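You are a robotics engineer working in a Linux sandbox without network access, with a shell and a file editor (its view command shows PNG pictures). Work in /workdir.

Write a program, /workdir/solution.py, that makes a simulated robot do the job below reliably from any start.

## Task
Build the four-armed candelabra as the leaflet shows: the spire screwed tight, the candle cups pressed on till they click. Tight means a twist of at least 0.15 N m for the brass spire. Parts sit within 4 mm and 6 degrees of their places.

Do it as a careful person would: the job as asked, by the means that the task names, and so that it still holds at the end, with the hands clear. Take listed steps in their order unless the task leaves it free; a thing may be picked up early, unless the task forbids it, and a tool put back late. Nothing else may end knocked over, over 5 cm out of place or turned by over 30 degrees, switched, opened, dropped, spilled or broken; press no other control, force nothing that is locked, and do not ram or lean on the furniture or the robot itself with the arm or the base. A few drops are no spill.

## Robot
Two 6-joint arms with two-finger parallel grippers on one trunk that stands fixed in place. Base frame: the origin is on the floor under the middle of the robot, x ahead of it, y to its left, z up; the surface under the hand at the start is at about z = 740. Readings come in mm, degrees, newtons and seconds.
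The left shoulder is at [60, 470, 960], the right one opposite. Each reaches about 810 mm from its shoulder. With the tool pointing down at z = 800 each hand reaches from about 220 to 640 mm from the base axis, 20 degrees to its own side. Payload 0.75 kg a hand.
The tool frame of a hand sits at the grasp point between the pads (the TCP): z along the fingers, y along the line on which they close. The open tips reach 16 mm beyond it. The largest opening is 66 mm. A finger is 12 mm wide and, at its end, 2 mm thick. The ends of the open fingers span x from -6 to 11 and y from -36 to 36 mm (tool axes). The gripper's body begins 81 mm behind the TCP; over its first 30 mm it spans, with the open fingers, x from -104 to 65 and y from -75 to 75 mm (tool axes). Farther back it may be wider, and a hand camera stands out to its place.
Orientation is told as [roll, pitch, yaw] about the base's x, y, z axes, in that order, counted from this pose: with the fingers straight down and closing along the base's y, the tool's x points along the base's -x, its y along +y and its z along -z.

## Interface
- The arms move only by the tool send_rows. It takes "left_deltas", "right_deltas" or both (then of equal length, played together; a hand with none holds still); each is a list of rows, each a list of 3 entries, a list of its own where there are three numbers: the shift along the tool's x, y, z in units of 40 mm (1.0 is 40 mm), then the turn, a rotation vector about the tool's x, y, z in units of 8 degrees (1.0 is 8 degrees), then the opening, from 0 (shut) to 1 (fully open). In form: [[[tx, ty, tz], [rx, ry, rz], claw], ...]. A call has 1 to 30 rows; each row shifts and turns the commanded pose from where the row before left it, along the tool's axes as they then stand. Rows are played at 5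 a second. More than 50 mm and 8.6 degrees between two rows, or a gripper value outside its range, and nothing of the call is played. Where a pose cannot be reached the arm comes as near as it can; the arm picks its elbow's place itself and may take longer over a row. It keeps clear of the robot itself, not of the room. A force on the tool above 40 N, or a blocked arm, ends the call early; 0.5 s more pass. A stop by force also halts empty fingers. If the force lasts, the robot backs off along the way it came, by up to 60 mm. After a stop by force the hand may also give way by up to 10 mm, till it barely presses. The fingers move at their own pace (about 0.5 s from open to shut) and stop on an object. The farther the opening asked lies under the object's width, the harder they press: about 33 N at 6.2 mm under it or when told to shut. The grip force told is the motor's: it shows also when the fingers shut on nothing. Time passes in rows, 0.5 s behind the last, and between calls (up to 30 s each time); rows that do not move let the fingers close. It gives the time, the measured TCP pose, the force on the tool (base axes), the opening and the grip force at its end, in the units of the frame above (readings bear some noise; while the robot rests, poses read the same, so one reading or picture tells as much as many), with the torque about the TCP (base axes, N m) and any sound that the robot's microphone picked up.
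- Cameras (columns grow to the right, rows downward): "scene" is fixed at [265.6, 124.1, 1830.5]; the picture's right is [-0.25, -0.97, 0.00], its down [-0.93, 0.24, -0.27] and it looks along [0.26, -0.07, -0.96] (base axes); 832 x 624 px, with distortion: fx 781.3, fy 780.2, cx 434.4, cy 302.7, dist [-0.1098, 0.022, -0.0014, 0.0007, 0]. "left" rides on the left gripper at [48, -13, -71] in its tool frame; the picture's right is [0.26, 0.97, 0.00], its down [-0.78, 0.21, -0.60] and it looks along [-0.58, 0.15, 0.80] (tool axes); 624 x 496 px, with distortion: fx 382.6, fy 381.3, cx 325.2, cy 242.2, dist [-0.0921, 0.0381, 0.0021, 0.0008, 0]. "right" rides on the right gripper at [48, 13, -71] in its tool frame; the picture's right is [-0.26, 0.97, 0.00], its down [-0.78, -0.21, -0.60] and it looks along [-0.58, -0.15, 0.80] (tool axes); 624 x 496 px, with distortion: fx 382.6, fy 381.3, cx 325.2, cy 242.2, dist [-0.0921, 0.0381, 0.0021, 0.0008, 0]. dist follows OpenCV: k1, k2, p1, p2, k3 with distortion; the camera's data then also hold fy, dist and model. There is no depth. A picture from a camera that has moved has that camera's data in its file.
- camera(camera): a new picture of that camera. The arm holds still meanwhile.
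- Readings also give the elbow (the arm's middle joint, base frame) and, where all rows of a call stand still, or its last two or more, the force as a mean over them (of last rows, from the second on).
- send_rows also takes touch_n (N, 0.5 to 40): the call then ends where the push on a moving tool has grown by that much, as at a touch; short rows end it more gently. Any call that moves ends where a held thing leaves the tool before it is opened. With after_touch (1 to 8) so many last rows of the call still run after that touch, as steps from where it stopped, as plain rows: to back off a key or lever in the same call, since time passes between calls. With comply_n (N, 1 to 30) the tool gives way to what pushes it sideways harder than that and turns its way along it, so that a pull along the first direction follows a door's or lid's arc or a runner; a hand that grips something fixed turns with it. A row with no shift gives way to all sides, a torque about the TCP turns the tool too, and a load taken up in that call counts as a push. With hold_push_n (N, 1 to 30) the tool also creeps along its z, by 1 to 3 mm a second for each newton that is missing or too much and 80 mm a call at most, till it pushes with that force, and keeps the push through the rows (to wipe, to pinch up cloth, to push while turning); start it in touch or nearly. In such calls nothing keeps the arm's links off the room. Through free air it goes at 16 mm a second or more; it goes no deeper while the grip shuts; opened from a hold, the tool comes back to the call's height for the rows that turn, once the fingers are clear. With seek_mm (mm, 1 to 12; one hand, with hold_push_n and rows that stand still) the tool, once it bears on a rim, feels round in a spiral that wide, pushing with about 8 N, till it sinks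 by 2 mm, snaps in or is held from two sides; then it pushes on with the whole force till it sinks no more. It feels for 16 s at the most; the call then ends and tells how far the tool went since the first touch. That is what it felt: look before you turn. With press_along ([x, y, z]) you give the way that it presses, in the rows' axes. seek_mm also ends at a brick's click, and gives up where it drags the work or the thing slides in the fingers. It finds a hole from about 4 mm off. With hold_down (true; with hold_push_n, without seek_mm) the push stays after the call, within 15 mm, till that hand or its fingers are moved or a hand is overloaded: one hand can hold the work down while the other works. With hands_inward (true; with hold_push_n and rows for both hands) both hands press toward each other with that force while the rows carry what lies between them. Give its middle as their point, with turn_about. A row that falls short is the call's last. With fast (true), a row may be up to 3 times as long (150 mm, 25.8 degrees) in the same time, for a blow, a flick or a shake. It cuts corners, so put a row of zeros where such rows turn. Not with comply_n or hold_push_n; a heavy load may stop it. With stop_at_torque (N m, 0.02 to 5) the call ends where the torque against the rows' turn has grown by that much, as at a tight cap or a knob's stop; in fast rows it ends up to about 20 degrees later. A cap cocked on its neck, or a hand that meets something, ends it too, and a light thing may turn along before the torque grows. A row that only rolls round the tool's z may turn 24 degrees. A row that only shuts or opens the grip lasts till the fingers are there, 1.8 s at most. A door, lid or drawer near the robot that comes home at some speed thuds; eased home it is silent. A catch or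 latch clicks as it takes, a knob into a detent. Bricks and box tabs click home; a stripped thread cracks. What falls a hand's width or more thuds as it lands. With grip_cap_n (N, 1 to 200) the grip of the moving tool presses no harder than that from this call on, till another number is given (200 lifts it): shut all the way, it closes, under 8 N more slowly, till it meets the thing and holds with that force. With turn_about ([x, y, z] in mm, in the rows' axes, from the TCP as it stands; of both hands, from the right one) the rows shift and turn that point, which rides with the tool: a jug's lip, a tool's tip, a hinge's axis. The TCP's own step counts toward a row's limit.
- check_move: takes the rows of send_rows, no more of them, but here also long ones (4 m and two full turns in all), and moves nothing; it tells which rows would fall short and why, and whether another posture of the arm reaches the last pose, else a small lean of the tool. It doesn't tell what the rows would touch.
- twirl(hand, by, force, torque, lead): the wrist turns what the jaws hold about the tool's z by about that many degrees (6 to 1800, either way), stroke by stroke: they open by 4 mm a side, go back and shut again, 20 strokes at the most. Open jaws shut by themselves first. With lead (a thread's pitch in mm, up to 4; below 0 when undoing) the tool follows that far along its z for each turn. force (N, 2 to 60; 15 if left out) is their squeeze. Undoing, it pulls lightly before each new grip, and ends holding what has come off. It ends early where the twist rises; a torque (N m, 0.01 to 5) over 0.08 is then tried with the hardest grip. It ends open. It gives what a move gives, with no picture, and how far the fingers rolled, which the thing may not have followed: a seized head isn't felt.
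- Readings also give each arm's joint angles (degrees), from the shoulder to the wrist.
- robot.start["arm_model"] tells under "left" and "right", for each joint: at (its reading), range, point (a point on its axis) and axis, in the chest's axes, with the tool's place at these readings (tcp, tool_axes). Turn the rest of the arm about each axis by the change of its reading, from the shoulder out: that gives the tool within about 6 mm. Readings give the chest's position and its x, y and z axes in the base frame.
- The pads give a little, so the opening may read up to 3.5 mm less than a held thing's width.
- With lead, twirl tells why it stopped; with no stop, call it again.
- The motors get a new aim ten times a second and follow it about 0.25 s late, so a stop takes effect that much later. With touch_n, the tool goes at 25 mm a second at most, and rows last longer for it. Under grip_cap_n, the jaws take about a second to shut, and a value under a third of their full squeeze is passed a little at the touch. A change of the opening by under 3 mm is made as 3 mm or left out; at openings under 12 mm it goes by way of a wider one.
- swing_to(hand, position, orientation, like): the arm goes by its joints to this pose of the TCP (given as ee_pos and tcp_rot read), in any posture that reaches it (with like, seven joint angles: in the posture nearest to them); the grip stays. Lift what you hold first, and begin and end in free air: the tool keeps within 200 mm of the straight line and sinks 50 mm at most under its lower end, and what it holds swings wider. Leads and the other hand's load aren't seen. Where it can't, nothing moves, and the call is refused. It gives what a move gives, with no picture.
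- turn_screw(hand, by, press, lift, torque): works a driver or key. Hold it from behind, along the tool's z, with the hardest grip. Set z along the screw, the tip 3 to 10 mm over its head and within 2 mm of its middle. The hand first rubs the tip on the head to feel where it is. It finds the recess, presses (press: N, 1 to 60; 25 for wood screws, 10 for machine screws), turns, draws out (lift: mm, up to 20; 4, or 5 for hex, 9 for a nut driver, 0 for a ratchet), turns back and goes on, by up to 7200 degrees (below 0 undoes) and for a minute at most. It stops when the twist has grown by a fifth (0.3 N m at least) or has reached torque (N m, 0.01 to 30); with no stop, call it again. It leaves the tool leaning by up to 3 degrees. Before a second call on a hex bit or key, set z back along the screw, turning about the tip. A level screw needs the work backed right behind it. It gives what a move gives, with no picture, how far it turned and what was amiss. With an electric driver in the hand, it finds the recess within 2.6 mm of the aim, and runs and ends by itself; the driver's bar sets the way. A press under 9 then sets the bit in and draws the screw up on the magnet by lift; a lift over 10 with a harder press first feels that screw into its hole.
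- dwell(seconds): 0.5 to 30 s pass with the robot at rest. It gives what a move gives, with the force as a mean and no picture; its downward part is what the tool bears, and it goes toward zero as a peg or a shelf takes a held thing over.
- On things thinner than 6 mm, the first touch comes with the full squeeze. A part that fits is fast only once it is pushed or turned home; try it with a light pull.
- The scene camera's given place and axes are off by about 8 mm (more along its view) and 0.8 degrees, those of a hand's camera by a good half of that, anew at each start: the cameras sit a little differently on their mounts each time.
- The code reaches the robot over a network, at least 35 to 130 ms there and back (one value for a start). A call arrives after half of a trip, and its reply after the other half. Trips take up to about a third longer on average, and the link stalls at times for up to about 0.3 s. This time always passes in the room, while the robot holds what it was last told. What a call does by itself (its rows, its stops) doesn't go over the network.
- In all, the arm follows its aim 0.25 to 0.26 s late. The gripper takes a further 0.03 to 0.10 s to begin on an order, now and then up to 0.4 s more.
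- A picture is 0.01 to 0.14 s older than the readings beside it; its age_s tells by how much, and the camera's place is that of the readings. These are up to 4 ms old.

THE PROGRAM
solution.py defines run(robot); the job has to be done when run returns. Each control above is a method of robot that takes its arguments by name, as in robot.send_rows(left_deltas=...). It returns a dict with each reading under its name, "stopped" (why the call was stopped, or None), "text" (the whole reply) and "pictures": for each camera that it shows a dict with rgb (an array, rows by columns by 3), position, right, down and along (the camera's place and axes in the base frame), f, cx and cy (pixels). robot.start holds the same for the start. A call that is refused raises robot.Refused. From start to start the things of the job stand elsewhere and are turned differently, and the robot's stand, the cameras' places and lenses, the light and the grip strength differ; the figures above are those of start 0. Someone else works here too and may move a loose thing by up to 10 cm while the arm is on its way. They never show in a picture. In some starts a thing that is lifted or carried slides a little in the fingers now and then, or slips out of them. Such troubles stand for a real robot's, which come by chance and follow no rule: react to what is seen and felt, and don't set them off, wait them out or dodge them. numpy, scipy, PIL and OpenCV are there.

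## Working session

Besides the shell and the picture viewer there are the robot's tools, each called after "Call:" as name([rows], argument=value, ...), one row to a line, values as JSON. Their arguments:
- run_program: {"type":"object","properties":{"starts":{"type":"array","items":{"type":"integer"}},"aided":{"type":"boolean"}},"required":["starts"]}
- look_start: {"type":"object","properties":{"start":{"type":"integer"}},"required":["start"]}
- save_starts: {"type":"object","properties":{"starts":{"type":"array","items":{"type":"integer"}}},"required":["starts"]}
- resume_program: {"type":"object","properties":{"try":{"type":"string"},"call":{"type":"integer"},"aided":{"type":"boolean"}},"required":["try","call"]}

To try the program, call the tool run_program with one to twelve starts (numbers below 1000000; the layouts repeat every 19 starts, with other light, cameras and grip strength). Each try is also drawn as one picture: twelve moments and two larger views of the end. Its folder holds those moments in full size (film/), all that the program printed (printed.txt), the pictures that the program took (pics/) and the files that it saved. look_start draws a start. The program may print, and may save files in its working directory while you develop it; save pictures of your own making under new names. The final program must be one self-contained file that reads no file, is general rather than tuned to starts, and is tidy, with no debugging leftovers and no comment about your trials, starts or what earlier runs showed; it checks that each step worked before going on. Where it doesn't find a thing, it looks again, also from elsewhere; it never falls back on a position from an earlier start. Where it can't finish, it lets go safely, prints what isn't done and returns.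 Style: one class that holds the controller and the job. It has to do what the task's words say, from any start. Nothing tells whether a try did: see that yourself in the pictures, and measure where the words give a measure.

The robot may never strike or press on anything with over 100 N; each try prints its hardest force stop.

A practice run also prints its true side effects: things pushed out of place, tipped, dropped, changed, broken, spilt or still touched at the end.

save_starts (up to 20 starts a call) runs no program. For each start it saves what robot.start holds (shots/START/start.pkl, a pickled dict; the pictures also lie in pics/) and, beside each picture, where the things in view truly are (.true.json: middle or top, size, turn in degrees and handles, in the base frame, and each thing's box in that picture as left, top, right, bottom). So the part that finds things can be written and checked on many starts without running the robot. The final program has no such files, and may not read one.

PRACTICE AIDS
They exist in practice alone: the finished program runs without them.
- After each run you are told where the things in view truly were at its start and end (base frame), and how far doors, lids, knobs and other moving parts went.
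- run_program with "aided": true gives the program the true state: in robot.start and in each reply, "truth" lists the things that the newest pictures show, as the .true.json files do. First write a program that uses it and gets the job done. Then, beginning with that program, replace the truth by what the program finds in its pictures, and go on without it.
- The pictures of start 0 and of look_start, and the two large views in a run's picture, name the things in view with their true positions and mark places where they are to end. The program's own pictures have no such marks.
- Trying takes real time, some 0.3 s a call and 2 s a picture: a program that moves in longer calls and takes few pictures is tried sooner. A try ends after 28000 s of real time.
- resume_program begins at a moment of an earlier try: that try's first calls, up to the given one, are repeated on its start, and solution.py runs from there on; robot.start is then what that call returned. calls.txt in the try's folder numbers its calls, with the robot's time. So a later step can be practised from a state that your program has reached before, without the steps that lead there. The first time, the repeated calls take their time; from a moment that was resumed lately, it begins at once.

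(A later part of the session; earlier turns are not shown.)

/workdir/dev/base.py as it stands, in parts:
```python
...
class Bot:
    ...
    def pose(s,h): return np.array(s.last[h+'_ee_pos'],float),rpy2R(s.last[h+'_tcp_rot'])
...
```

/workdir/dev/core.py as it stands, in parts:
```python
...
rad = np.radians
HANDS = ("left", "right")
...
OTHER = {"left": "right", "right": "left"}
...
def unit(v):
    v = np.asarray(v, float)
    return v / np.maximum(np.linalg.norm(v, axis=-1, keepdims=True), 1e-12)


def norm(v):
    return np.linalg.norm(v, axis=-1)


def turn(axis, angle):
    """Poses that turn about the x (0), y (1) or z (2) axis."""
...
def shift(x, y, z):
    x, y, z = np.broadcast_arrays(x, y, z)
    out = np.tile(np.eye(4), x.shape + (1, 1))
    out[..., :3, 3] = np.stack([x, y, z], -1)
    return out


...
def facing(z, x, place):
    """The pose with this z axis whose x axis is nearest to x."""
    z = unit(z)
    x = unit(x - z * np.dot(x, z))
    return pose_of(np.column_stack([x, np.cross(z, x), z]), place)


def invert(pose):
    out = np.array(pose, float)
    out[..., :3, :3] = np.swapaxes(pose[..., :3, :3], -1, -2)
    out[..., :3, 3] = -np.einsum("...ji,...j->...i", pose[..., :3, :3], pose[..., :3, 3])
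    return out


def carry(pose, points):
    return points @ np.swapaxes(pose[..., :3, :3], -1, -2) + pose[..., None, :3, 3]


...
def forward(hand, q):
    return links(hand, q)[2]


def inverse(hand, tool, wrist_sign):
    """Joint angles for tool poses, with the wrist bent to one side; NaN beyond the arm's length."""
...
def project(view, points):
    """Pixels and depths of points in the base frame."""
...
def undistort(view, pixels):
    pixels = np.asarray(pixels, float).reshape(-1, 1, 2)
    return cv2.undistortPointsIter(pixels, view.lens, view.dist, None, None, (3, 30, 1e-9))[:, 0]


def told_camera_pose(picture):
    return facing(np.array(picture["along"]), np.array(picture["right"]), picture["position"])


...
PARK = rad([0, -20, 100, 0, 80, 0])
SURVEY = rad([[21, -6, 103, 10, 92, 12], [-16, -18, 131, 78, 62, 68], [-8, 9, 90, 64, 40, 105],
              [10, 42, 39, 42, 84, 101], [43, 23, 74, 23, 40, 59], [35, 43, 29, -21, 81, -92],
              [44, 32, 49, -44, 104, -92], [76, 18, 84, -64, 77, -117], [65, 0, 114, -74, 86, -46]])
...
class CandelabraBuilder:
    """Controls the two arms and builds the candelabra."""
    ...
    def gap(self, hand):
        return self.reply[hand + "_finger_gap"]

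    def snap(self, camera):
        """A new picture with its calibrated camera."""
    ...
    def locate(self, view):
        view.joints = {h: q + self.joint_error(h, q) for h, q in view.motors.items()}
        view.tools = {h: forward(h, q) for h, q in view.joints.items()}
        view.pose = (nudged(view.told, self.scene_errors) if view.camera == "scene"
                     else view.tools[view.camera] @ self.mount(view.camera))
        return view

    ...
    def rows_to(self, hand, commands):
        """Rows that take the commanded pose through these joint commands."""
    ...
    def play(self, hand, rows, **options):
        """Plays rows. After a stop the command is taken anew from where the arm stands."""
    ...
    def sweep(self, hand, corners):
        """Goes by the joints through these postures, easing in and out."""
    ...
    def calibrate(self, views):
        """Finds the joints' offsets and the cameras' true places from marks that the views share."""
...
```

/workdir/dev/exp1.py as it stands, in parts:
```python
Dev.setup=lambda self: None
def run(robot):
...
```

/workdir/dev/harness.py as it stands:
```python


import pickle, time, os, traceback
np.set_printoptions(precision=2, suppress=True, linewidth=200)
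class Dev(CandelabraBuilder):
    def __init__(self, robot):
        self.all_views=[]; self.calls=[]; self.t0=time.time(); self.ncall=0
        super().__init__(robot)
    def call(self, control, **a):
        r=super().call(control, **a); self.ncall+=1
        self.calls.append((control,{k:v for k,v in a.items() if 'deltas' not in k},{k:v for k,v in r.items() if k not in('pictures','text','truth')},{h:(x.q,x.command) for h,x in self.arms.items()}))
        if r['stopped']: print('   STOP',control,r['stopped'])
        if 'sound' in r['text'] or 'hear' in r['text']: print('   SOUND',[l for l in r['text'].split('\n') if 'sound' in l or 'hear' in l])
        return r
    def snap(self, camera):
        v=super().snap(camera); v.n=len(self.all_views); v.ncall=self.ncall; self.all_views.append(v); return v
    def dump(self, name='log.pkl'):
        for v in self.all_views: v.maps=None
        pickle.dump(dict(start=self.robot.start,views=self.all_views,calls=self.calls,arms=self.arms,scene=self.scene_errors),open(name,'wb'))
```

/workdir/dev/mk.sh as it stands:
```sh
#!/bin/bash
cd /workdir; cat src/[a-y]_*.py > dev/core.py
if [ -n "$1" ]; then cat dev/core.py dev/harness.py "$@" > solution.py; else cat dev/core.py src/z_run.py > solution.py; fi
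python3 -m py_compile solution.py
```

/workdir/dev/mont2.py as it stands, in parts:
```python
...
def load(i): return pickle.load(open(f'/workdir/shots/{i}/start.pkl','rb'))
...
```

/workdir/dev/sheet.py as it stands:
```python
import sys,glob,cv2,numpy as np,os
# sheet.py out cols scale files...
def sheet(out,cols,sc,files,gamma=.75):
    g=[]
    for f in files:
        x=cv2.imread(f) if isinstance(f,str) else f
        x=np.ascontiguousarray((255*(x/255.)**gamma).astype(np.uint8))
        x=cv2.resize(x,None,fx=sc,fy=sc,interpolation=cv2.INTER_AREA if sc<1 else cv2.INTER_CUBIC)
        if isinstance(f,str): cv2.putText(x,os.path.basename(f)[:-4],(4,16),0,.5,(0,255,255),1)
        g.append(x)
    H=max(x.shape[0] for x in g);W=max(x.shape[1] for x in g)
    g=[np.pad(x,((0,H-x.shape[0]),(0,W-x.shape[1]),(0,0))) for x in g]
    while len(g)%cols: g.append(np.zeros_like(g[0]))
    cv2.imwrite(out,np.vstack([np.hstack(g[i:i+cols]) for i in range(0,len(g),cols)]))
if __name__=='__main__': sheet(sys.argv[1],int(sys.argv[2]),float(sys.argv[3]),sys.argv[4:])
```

View /workdir/view/a.png

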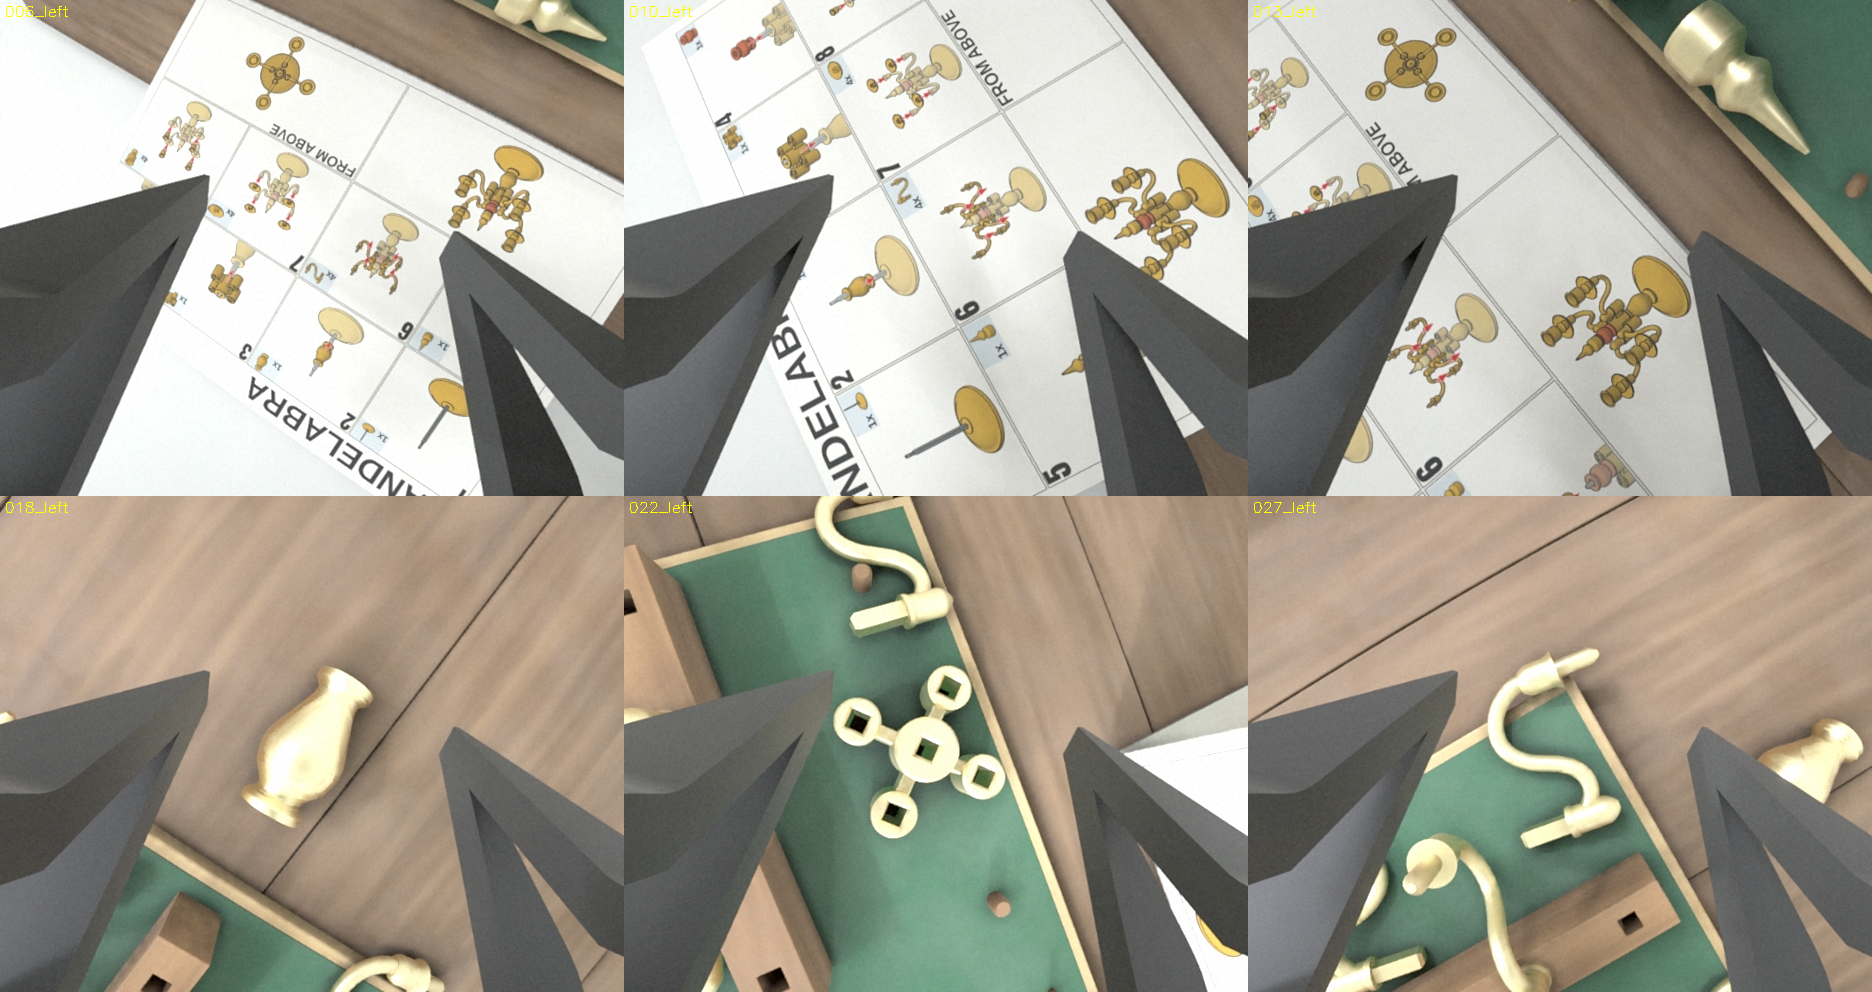

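View /workdir/view/b.png

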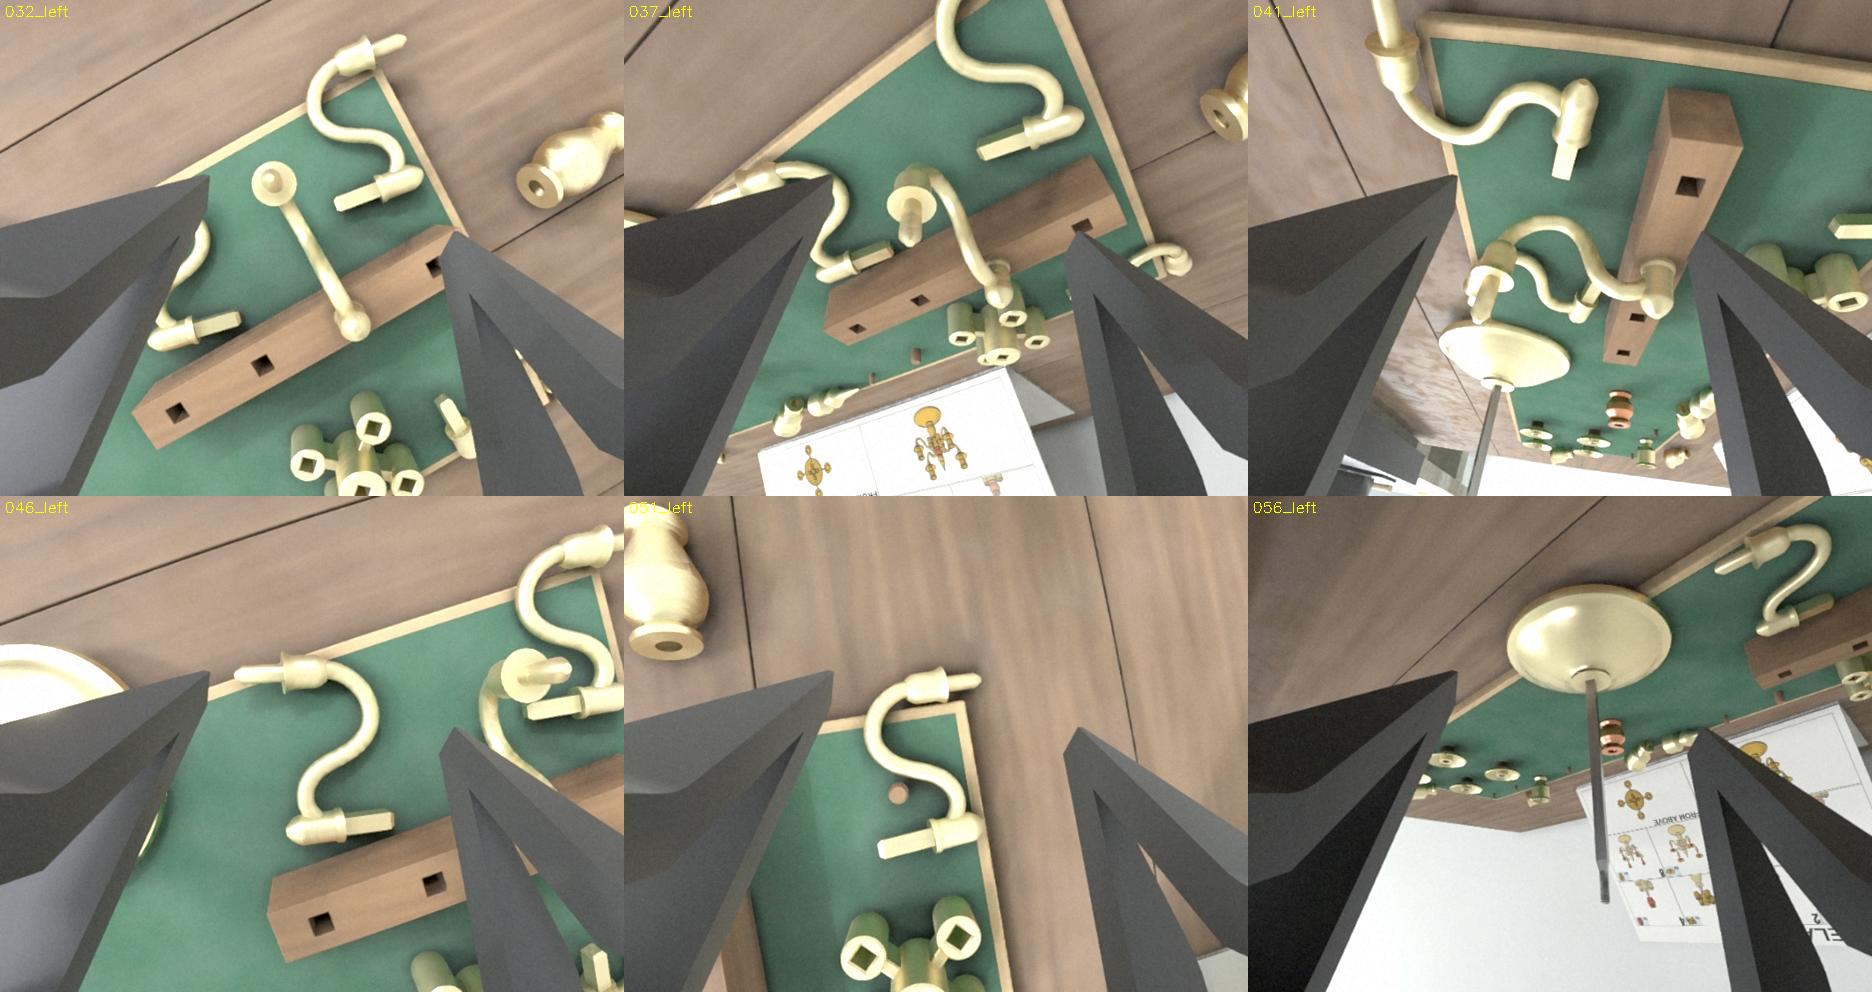

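```bash
cd /workdir; cat dev/exp1.py; cat > dev/exp3.py <<'E'
Dev.setup=lambda self: None
def look(b,h,eye,target,up=(0,0,-1),off=0):
    cam=facing(np.array(target,float)-eye,np.cross(np.array(target,float)-eye,up),eye)@turn(0,-rad(off))
    return inverse(h,cam@invert(b.mount(h)),1)
def run(robot):
    b=Dev(robot)
    try:
        views=[]
        b.sweep('left',[PARK]); b.sweep('right',[PARK]); views.append(b.snap('scene'))
        for h in HANDS:
            for q in SURVEY: b.sweep(h,[q]); views.append(b.snap(h))
            b.sweep(h,[PARK])
        t=time.time(); r=b.calibrate(views); print('calib',time.time()-t,r.sightings)
        T=shift(420,-150,1020)@turn(1,np.pi); q=inverse('right',T,1)
        ql=look(b,'left',np.array([250,90,1070.]),[420,-150,1070],off=12); print(np.degrees(q),np.degrees(ql))
        b.sweep('left',[ql])
        for a in range(-165,166,30):
            q[5]=rad(a); b.sweep('right',[q]); b.snap('left')
        b.arms['right'].opening=0
        for a in (120,75,30,-15):
            q[5]=rad(a); b.sweep('right',[q]); b.snap('left')
        for o in (0,10,20,33,50,66):
            b.arms['right'].opening=o; b.play('right',b.rows_to('right',[b.arms['right'].command]*4)); b.snap('right'); print(o,b.gap('right'),b.reply['right_grip_force'])
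        ql=look(b,'left',np.array([330,-20,1030.]),[420,-150,1040],off=12); print(np.degrees(ql))
        b.sweep('left',[ql])
        for a in (-15,30,75,120):
            q[5]=rad(a); b.sweep('right',[q]); b.snap('left')
        b.snap('scene')
    finally: b.dump()
E
python3 - <<'E'
import sys,pickle; sys.path.insert(0,'dev')
from core import *
np.set_printoptions(precision=1, suppress=True, linewidth=200)
L=pickle.load(open('runs/007_start0/log.pkl','rb'))
class B: 
    def mount(s,h): return L['arms'][h].mount
exec(open('dev/exp3.py').read().replace('Dev.setup=lambda self: None',''))
for e,t in (([250,90,1070.],[420,-150,1070]),([330,-20,1030.],[420,-150,1040])):
    q=look(B(),'left',np.array(e),t,off=12); print(np.degrees(q)); print(forward('left',q))
print(np.degrees(inverse('right',shift(420,-150,1020)@turn(1,np.pi),1)))
E
```

```text
Dev.setup=lambda self: None
def run(robot):
    b=Dev(robot); rng=np.random.default_rng(0)
    try:
        for h in HANDS: b.sweep(h,[PARK])
        views=[b.snap('scene')]
        for h in HANDS:
            for q in SURVEY:
                b.sweep(h,[q]); views.append(b.snap(h))
            b.sweep(h,[PARK])
        print('survey',time.time()-b.t0,b.reply['time_s']); t=time.time()
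        r=b.calibrate(views); print('cal',time.time()-t,r.sightings,len(r.marks),np.abs(r.jitter[:,:3]).mean())
        for h in HANDS: e=b.arms[h].errors; print(h,np.degrees(e[:8]),e[8:11],np.degrees(e[11:]),'lag',np.degrees(b.arms[h].usual_lag).ravel())
        print(b.scene_errors[:3],np.degrees(b.scene_errors[3:]))
        if robot.start['pictures']['scene']['position'][0]<0: return
        for h in HANDS:
            for k in range(3):
                T=shift(rng.uniform(300,420),-SIDE[h]*rng.uniform(150,250),1000)@turn(2,SIDE[h]*rng.uniform(0,1.5))@turn(1,np.pi-rng.uniform(0,.9))
                b.sweep(h,[inverse(h,T,1)]); out=[]
                for d in ([0,0,-30],[1.5,-1,0],[0,0,-10],[-1,0,-3]):
                    T=shift(*d)@T; o=[]
                    for i in range(6):
                        b.glide(h,T); s=step_between(T,b.tool(h)); o.append(norm(s[:3]))
                        if o[-1]<.3: break
                    out.append(np.round(o,1).tolist())
                print(h,out)
            b.sweep(h,[PARK])
    finally: b.dump()
[ 66.   -2.8 111.  -56.8  12.3  46. ]
[[  -0.     0.9    0.5  299. ]
 [   0.5    0.5   -0.7   20.2]
 [  -0.9    0.2   -0.4 1086. ]
 [   0.     0.     0.     1. ]]
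[ 62.5  22.9  84.7 -62.2   7.5  49.6]
[[   0.     0.8    0.5  377.6]
 [   0.4    0.5   -0.8  -89.4]
 [  -0.9    0.2   -0.4 1051.3]
 [   0.     0.     0.     1. ]]
[41.6 25.3 62.1 -0.  92.7 41.6]
```

```bash
cd /workdir; python3 - <<'E'
s=open('dev/exp3.py').read()
s=s.replace("np.array([250,90,1070.]),[420,-150,1070],off=12","np.array([225,-25,1060.]),[420,-150,1060],off=12")
a=s.index("        ql=look(b,'left',np.array([330"); b=s.index("        b.snap('scene')\n    finally")
s=s[:a]+s[b:]
open('dev/exp3.py','w').write(s)
E
dev/mk.sh dev/exp3.py; sed -i '1i import os\nos.environ["OPENBLAS_NUM_THREADS"]="1"' solution.py; head -3 solution.py
```

```text
import os
os.environ["OPENBLAS_NUM_THREADS"]="1"
"""Builds the four-armed candelabra with two soft arms and three cameras.
```

Call:
run_program(starts=[6], aided=true)

```text
start 6: the program ran to its end; ended at 126 s after 87 calls; force stops 0; side effects: none; picture: runs/009_start6/film.png
truly, at the start (base frame, mm): candelabra foot middle [424.0, 62.0, 845.0], turned 154.0 degrees; baluster stem middle [515.0, 433.0, 758.0], turned 178.0 degrees; four-way hub middle [606.0, 231.0, 772.0], turned -45.0 degrees; copper knop middle [546.0, -13.0, 769.0], turned 136.0 degrees; scroll arm middle [439.0, 333.0, 760.0], turned 172.0 degrees; drip pan middle [451.0, -194.0, 765.0], turned -90.0 degrees; scroll arm middle [483.0, 271.0, 794.0], turned -180.0 degrees; drip pan middle [451.0, -284.0, 765.0], turned -90.0 degrees; scroll arm middle [454.0, 193.0, 760.0], turned 165.0 degrees; drip pan middle [536.0, -194.0, 765.0], turned -90.0 degrees; scroll arm middle [630.0, 330.0, 756.0], turned 93.0 degrees; drip pan middle [536.0, -284.0, 765.0], turned -90.0 degrees; brass spire middle [627.0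, 39.0, 763.0], turned 166.0 degrees; candle cup middle [624.0, -26.0, 765.0], turned 53.0 degrees; candle cup middle [616.0, -204.0, 771.0], turned -90.0 degrees; candle cup middle [687.0, -287.0, 753.0], turned -31.0 degrees
truly, at the end (base frame, mm): candelabra foot middle [424.0, 62.0, 845.0], turned 154.0 degrees; baluster stem middle [515.0, 433.0, 758.0], turned 178.0 degrees; four-way hub middle [606.0, 231.0, 772.0], turned -45.0 degrees; copper knop middle [546.0, -13.0, 769.0], turned 136.0 degrees; scroll arm middle [439.0, 333.0, 760.0], turned 172.0 degrees; drip pan middle [451.0, -194.0, 765.0], turned -90.0 degrees; scroll arm middle [483.0, 271.0, 794.0], turned -180.0 degrees; drip pan middle [451.0, -284.0, 765.0], turned -90.0 degrees; scroll arm middle [454.0, 193.0, 760.0], turned 165.0 degrees; drip pan middle [536.0, -194.0, 765.0], turned -90.0 degrees; scroll arm middle [630.0, 330.0, 756.0], turned 93.0 degrees; drip pan middle [536.0, -284.0, 765.0], turned -90.0 degrees; brass spire middle [627.0, 39.0, 763.0], turned 166.0 degrees; candle cup middle [624.0, -26.0, 765.0], turned 53.0 degrees; candle cup middle [616.0, -204.0, 771.0], turned -90.0 degrees; candle cup middle [687.0, -287.0, 753.0], turned -31.0 degrees
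calib 14.454181432723999 [477 122 128 195 165 439 318 183 268 253 130 198 255 185 535 436 154 214 219]
[41.63 25.28 62.07 -0.   92.65 41.63] [ 79.05  19.39  81.41 -66.5   45.82  66.55]
0 0.0 25.8
10 10.1 0.1
20 19.9 0.0
33 33.1 0.0
50 50.0 0.0
66 65.9 0.2
```

```bash
cd /workdir; cat > dev/u.py <<'E'
import os; os.environ["OPENBLAS_NUM_THREADS"]="1"
import sys,pickle,time,json,glob; sys.path.insert(0,'/workdir/dev')
from core import *
from sheet import sheet
np.set_printoptions(precision=1, suppress=True, linewidth=200)
def load(d):
    return pickle.load(open(glob.glob(f'/workdir/runs/{d}*/log.pkl')[0],'rb'))
def bgr(v): return np.ascontiguousarray(v.rgb[...,::-1])
E
python3 - <<'E'
import sys; sys.path.insert(0,'dev')
from u import *
L=load('009'); V=L['views']
sheet('view/a.png',4,.75,[bgr(v)[::-1,::-1] for v in V[19:31]],gamma=.5)
E
```

```text
(no output)
```

View /workdir/view/a.png

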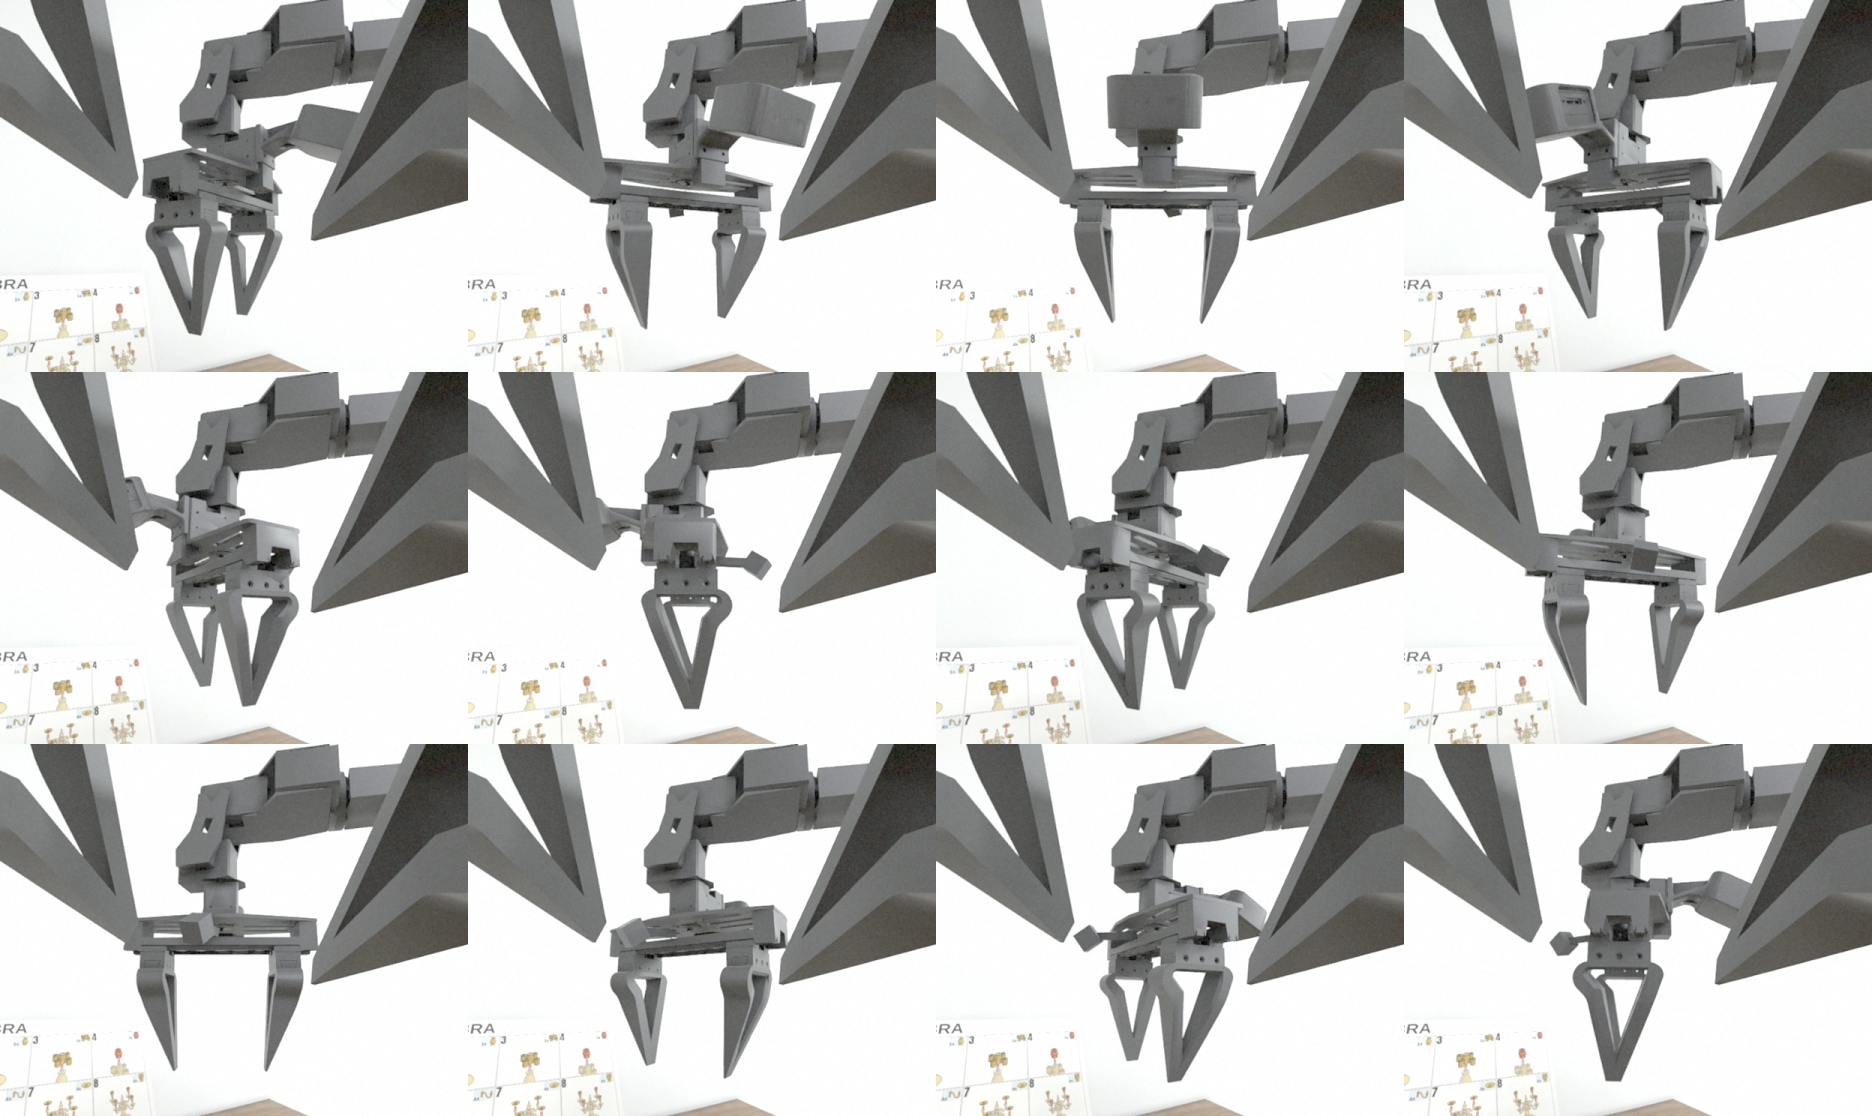

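```bash
cd /workdir; cat > dev/carve.py <<'E'
from u import *
L=load('009'); V=L['views'][19:31]
xs=np.arange(-115,75,1.);ys=np.arange(-85,85,1.);zs=np.arange(-230,25,1.)
G=np.stack(np.meshgrid(xs,ys,zs,indexing='ij'),-1).reshape(-1,3).astype(np.float32)
idx=np.arange(len(G))
for v in V:
    g=cv2.cvtColor(v.rgb,cv2.COLOR_RGB2GRAY); 
    p,d=project(v,carry(v.tools['right'],G[idx])); p=np.round(p).astype(int)
    ok=(p[:,0]>=0)&(p[:,0]<624)&(p[:,1]>=0)&(p[:,1]<496)
    bg=np.zeros(len(p),bool); bg[ok]=g[p[ok,1],p[ok,0]]>160
    idx=idx[~bg]
O=np.zeros(len(G),bool);O[idx]=1;O=O.reshape(len(xs),len(ys),len(zs))
def show(M,a,b):
    im=cv2.cvtColor(cv2.resize((255-np.clip(M.T*6+(M.T>0)*60,0,220)).astype(np.uint8),None,fx=4,fy=4,interpolation=0),8)
    for i,x in enumerate(a):
        if x%10==0: im[:,i*4+2]=(200,120,0) if x%50 else (0,0,255); cv2.putText(im,str(int(x)),(i*4-10,12),0,.35,(0,0,255),1)
    for i,x in enumerate(b):
        if x%10==0: im[i*4+2]=(200,120,0) if x%50 else (0,0,255); cv2.putText(im,str(int(x)),(0,i*4),0,.35,(0,0,255),1)
    return im
sheet('view/a.png',2,1,[show(O.sum(1),xs,zs),show(O.sum(0),ys,zs)],gamma=1)
for z in (16,15,14,12,10,5,0,-10,-20,-30,-40,-50,-55,-60,-65,-70,-75):
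    S=O[:,:,int(z+230)]; out=[]
    for m in (ys<0,ys>0):
        s=S[:,m]&(np.abs(xs)<35)[:,None]
        if s.any(): out.append((xs[s.any(1)][[0,-1]],ys[m][s.any(0)][[0,-1]]))
    print(z,*out)
E
python3 dev/carve.py
```

```text
16
15 (array([0., 8.]), array([-34., -34.])) (array([0., 7.]), array([34., 34.]))
14 (array([-1.,  8.]), array([-35., -33.])) (array([-2.,  8.]), array([33., 36.]))
12 (array([-2.,  9.]), array([-37., -33.])) (array([-2.,  8.]), array([33., 37.]))
10 (array([-3., 10.]), array([-38., -33.])) (array([-3.,  9.]), array([33., 38.]))
5 (array([-5., 11.]), array([-40., -34.])) (array([-6., 10.]), array([34., 40.]))
0 (array([-7., 12.]), array([-43., -34.])) (array([-7., 11.]), array([34., 43.]))
-10 (array([-11.,  14.]), array([-47., -35.])) (array([-12.,  13.]), array([35., 48.]))
-20 (array([-15.,  17.]), array([-52., -36.])) (array([-16.,  15.]), array([36., 52.]))
-30 (array([-19.,  19.]), array([-56., -37.])) (array([-20.,  18.]), array([37., 56.]))
-40 (array([-23.,  24.]), array([-59., -38.])) (array([-25.,  21.]), array([38., 59.]))
-50 (array([-26.,  31.]), array([-60., -39.])) (array([-29.,  28.]), array([38., 60.]))
-55 (array([-27.,  30.]), array([-61., -41.])) (array([-29.,  28.]), array([39., 61.]))
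-60 (array([-21.,  22.]), array([-64., -39.])) (array([-23.,  21.]), array([39., 64.]))
-65 (array([-19.,  22.]), array([-64., -39.])) (array([-22.,  19.]), array([38., 64.]))
-70 (array([-19.,  21.]), array([-63., -39.])) (array([-21.,  19.]), array([39., 64.]))
-75 (array([-23.,  24.]), array([-76.,  -1.])) (array([-24.,  23.]), array([ 1., 75.]))
```

View /workdir/view/a.png

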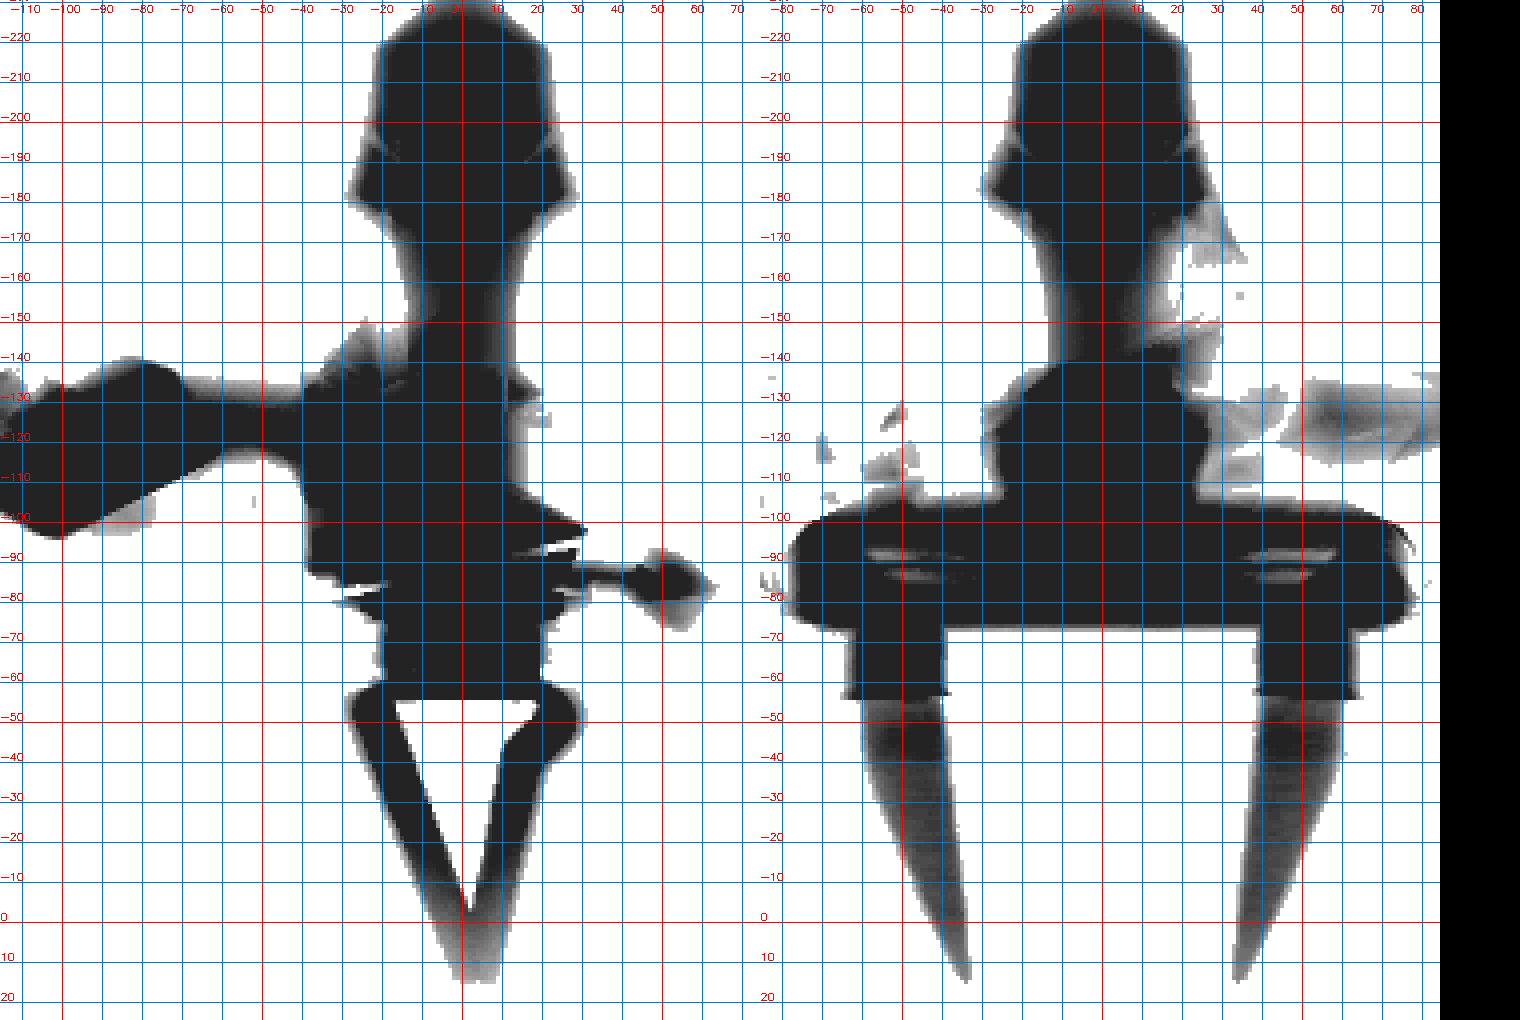

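```bash
cd /workdir; cat >> dev/u.py <<'E'
def builder(L):
    b=CandelabraBuilder.__new__(CandelabraBuilder); b.arms=L['arms']; b.scene_errors=L['scene']; return b
def oldviews(run,b):
    out={}
    for f in sorted(glob.glob(f'/workdir/runs/{run}/pics/*.png')):
        j=json.load(open(f[:-4]+'.json')); cam=f[:-4].split('_')[-1]
        if cam=='scene': continue
        told=told_camera_pose(j); T=told@invert(b.arms[cam].mount)
        qs=[inverse(cam,T,s) for s in (1,-1)]
        v=SimpleNamespace(camera=cam,rgb=cv2.imread(f)[...,::-1].copy(),lens=np.array([[j['f'],0,j['cx']],[0,j['fy'],j['cy']],[0,0,1.]]),dist=np.array(j['dist'],float),told=told,motors={cam:qs[0],OTHER[cam]:PARK},gaps={h:66 for h in HANDS},maps=None,qs=qs)
        out[int(os.path.basename(f)[:3])]=b.locate(v)
    return out
def ortho(v,frame,xr,yr,sc=8,grid=5):
    """picture resampled on the frame's x-z plane"""
    xs=np.arange(xr[0],xr[1],1/sc); zs=np.arange(yr[1],yr[0],-1/sc)
    X,Z=np.meshgrid(xs,zs); p,_=project(v,carry(frame,np.c_[X.ravel(),0*X.ravel(),Z.ravel()]))
    im=cv2.remap(bgr(v),p.reshape(X.shape+(2,)).astype(np.float32),None,cv2.INTER_CUBIC); o=im.copy()
    for x in range(int(np.ceil(xr[0]/grid))*grid,int(xr[1]),grid):
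        i=int((x-xr[0])*sc); o[:,i]=(255,0,0) if x%10 else (0,0,255)
        if x%10==0: cv2.putText(im,str(x),(i-8,12),0,.4,(0,0,0),1); cv2.putText(o,str(x),(i-8,12),0,.4,(0,0,0),1)
    for z in range(int(np.ceil(yr[0]/grid))*grid+grid,int(yr[1]),grid):
        i=int((yr[1]-z)*sc); o[i]=(255,0,0) if z%10 else (0,0,255)
        if z%10==0: cv2.putText(im,str(z),(0,i),0,.4,(0,0,0),1); cv2.putText(o,str(z),(0,i),0,.4,(0,0,0),1)
    return cv2.addWeighted(im,.65,o,.35,0)
def ray(v,px):
    return unit(np.c_[undistort(v,px),np.ones(len(px))]@v.pose[:3,:3].T)
def onplane(v,px,z):
    r=ray(v,np.array(px,float)); e=v.pose[:3,3]; return e+r*((np.asarray(z)-e[2])/r[:,2])[:,None]
E
python3 - <<'E'
import sys; sys.path.insert(0,'dev')
from u import *
L=load('009'); b=builder(L); V=oldviews('004_start6',b)
for k,v in V.items(): print(k,v.camera,np.degrees(v.qs[0]),v.pose[:3,3])
import re
print([l[:150] for l in open('runs/004_start6/printed.txt')][:20])
sheet('view/b.png',3,1,[bgr(V[k]) for k in (62,65,70)])
E
```

```text
0 right [50.   5.6 82.8  0.  92.6 49.7] [ 259.9 -163.3 1132.3]
6 left [37.6 52.8 33.   6.4 54.2 37.9] [517.6  29.1 996.9]
10 left [27.1 57.2 35.4 34.6 37.8 33.9] [595.6  69.2 984.2]
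13 left [29.4 63.7 35.2 28.5 42.8 34.8] [570.5  58.4 896.3]
18 left [ 12.   40.7  76.8 -18.3  82.7 -45.5] [492.6 445.9 923.6]
22 left [ 34.9  59.1  42.9 -36.5  81.3 -78.5] [586.4 236.6 936.4]
27 left [ 21.1  37.3  79.9  -2.8  93.4 -20.1] [420.1 339.8 943.1]
32 left [ 25.4  50.3  50.2  -0.9 110.8 -16.9] [463.1 275.  969.7]
37 left [ 24.1  14.8 111.5   1.6  44.2 -21.7] [375.  331.3 919.5]
41 left [  8.6  29.3  92.7  21.8  62.9 -99.7] [488.9 412.1 893.9]
46 left [ 31.6  55.5  47.    8.9 107.8   0.4] [431.9 195.5 932.8]
51 left [ 24.6  63.   33.9 -34.5  90.3 -84.1] [619.2 332.1 941.4]
56 left [ 54.9  -0.5 127.8 -15.8  25.1  13.3] [238.3 213.6 937.2]
62 right [24.2 53.6 39.4 31.3 43.  26.7] [ 610.7 -130.4  991.4]
65 right [ 36.8  61.1  41.7 -39.   76.2 -83.9] [ 596.8 -220.7  912.5]
70 right [ 44.2  46.   67.8 -21.7  87.6 -41.3] [ 430.7 -209.4  915.7]
['6 leaflet (array([ 1.8,  1.2, -6.7]), array([0.3, 0.4, 0.3])) [37.6 52.8 32.9  6.4 54.3 37.8]\n', '9 leaflet (array([  0.1,   1.6, -12.7]), array([0.3, 1.1, 0.2])) [27.1 57.2 35.3 34.6 37.9 33.9]\n', '12 leaflet (array([1.7, 0.6, 5.7]), array([-0.1, -0. ,  0.3])) [29.4 63.8 35.1 28.5 43.  34.8]\n', '16 baluster stem (array([ 1.8, -1.3, 12.6]), array([-0.5, -0.7, -0.8])) [ 11.9  40.6  76.8 -18.3  82.8 -45.7]\n', 'no view baluster stem\n', 'no view baluster stem\n', 'no view baluster stem\n', '20 four-way hub (array([ 3.6, -2.6,  5.3]), array([-0.2, -0.5, -0.3])) [ 34.9  58.9  43.2 -36.5  81.2 -78.6]\n', 'no view four-way hub\n', 'no view four-way hub\n', 'no view four-way hub\n', 'no view brass spire\n', 'no view brass spire\n', 'no view brass spire\n', 'no view brass spire\n', '24 arm (array([ 0.7, -1. , 11.2]), array([-0.5, -0.9,  0.2])) [ 21.1  37.3  79.9  -2.8  93.5 -20.2]\n', 'no view arm\n', 'no view arm\n', '28 arm (array([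 2.4, -0.8,  4.2]), array([-0.2, -0.3, -0.2])) [ 25.4  50.3  50.1  -0.9 110.9 -17. ]\n', '32 arm (array([ 1.2, -1.8,  9.6]), array([-0.7, -1.1, -0.2])) [ 24.1  14.7 111.5   1.6  44.3 -21.8]\n']
```

View /workdir/view/b.png

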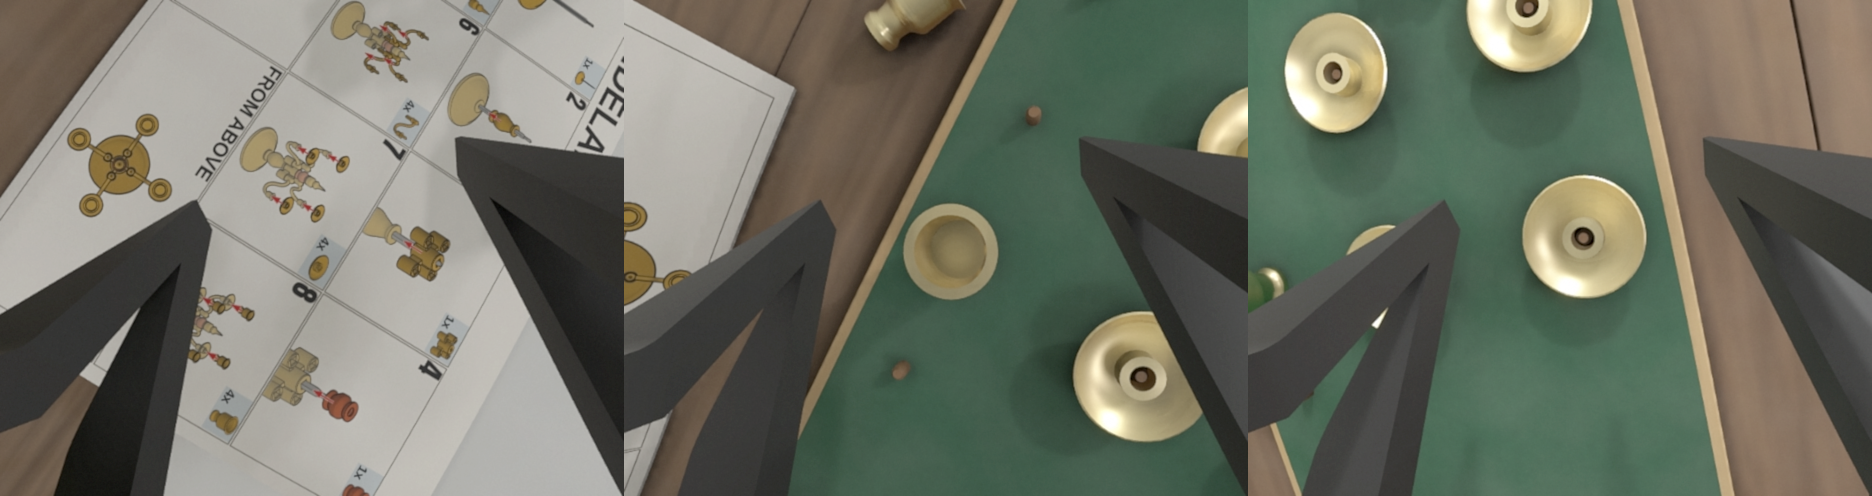

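```bash
cd /workdir; python3 - <<'E'
import sys; sys.path.insert(0,'dev')
from u import *
L=load('009'); b=builder(L); V=oldviews('004_start6',b)
def side(v,a,c):
    z=unit(np.array(c)-a); return facing(z,np.cross(z,v.pose[:3,3]-a),a)
ims=[]
# stem: wide flange end first
v=V[18]; P=onplane(v,[[270,311],[347,187]],[753,762]); print(P,norm(P[1]-P[0]))
ims.append(ortho(v,side(v,P[0],P[1]),(-25,25),(-8,75)))
v=V[13]; P=onplane(v,[[1690-1248,28],[1808-1248,152]],[764,757]); print(P,norm(P[1]-P[0]))
ims.append(ortho(v,side(v,P[0],P[1]),(-20,20),(-8,75)))
v=V[46]; P=onplane(v,[[346,828-496],[287,831-496],[284,672-496]],[758,758,762]); print(P)
ims.append(ortho(v,facing(P[1]-P[0],P[2]-P[0],P[0]),(-15,95),(-25,58)))
sheet('view/a.png',3,1,ims,gamma=1.3)
# leaflet
v=V[10]; n=unit([-1,0,.58]); 
F=facing(np.array([.5,0,.866]),np.array([0,-1.,0]),[715,0,740])
sheet('view/b.png',1,1,[ortho(V[10],F,(-200,130),(100,280),5,1000),ortho(V[13],F,(-200,130),(0,100),5,1000)],gamma=1.3)
E
```

```text
[[522.4 398.8 753. ]
 [515.  464.2 762. ]] 66.39250016873913
[[627.    9.8 764. ]
 [631.3  67.8 757. ]] 58.57875952142882
[[497.2 194.5 758. ]
 [488.9 167.7 758. ]
 [418.7 191.5 762. ]]
```

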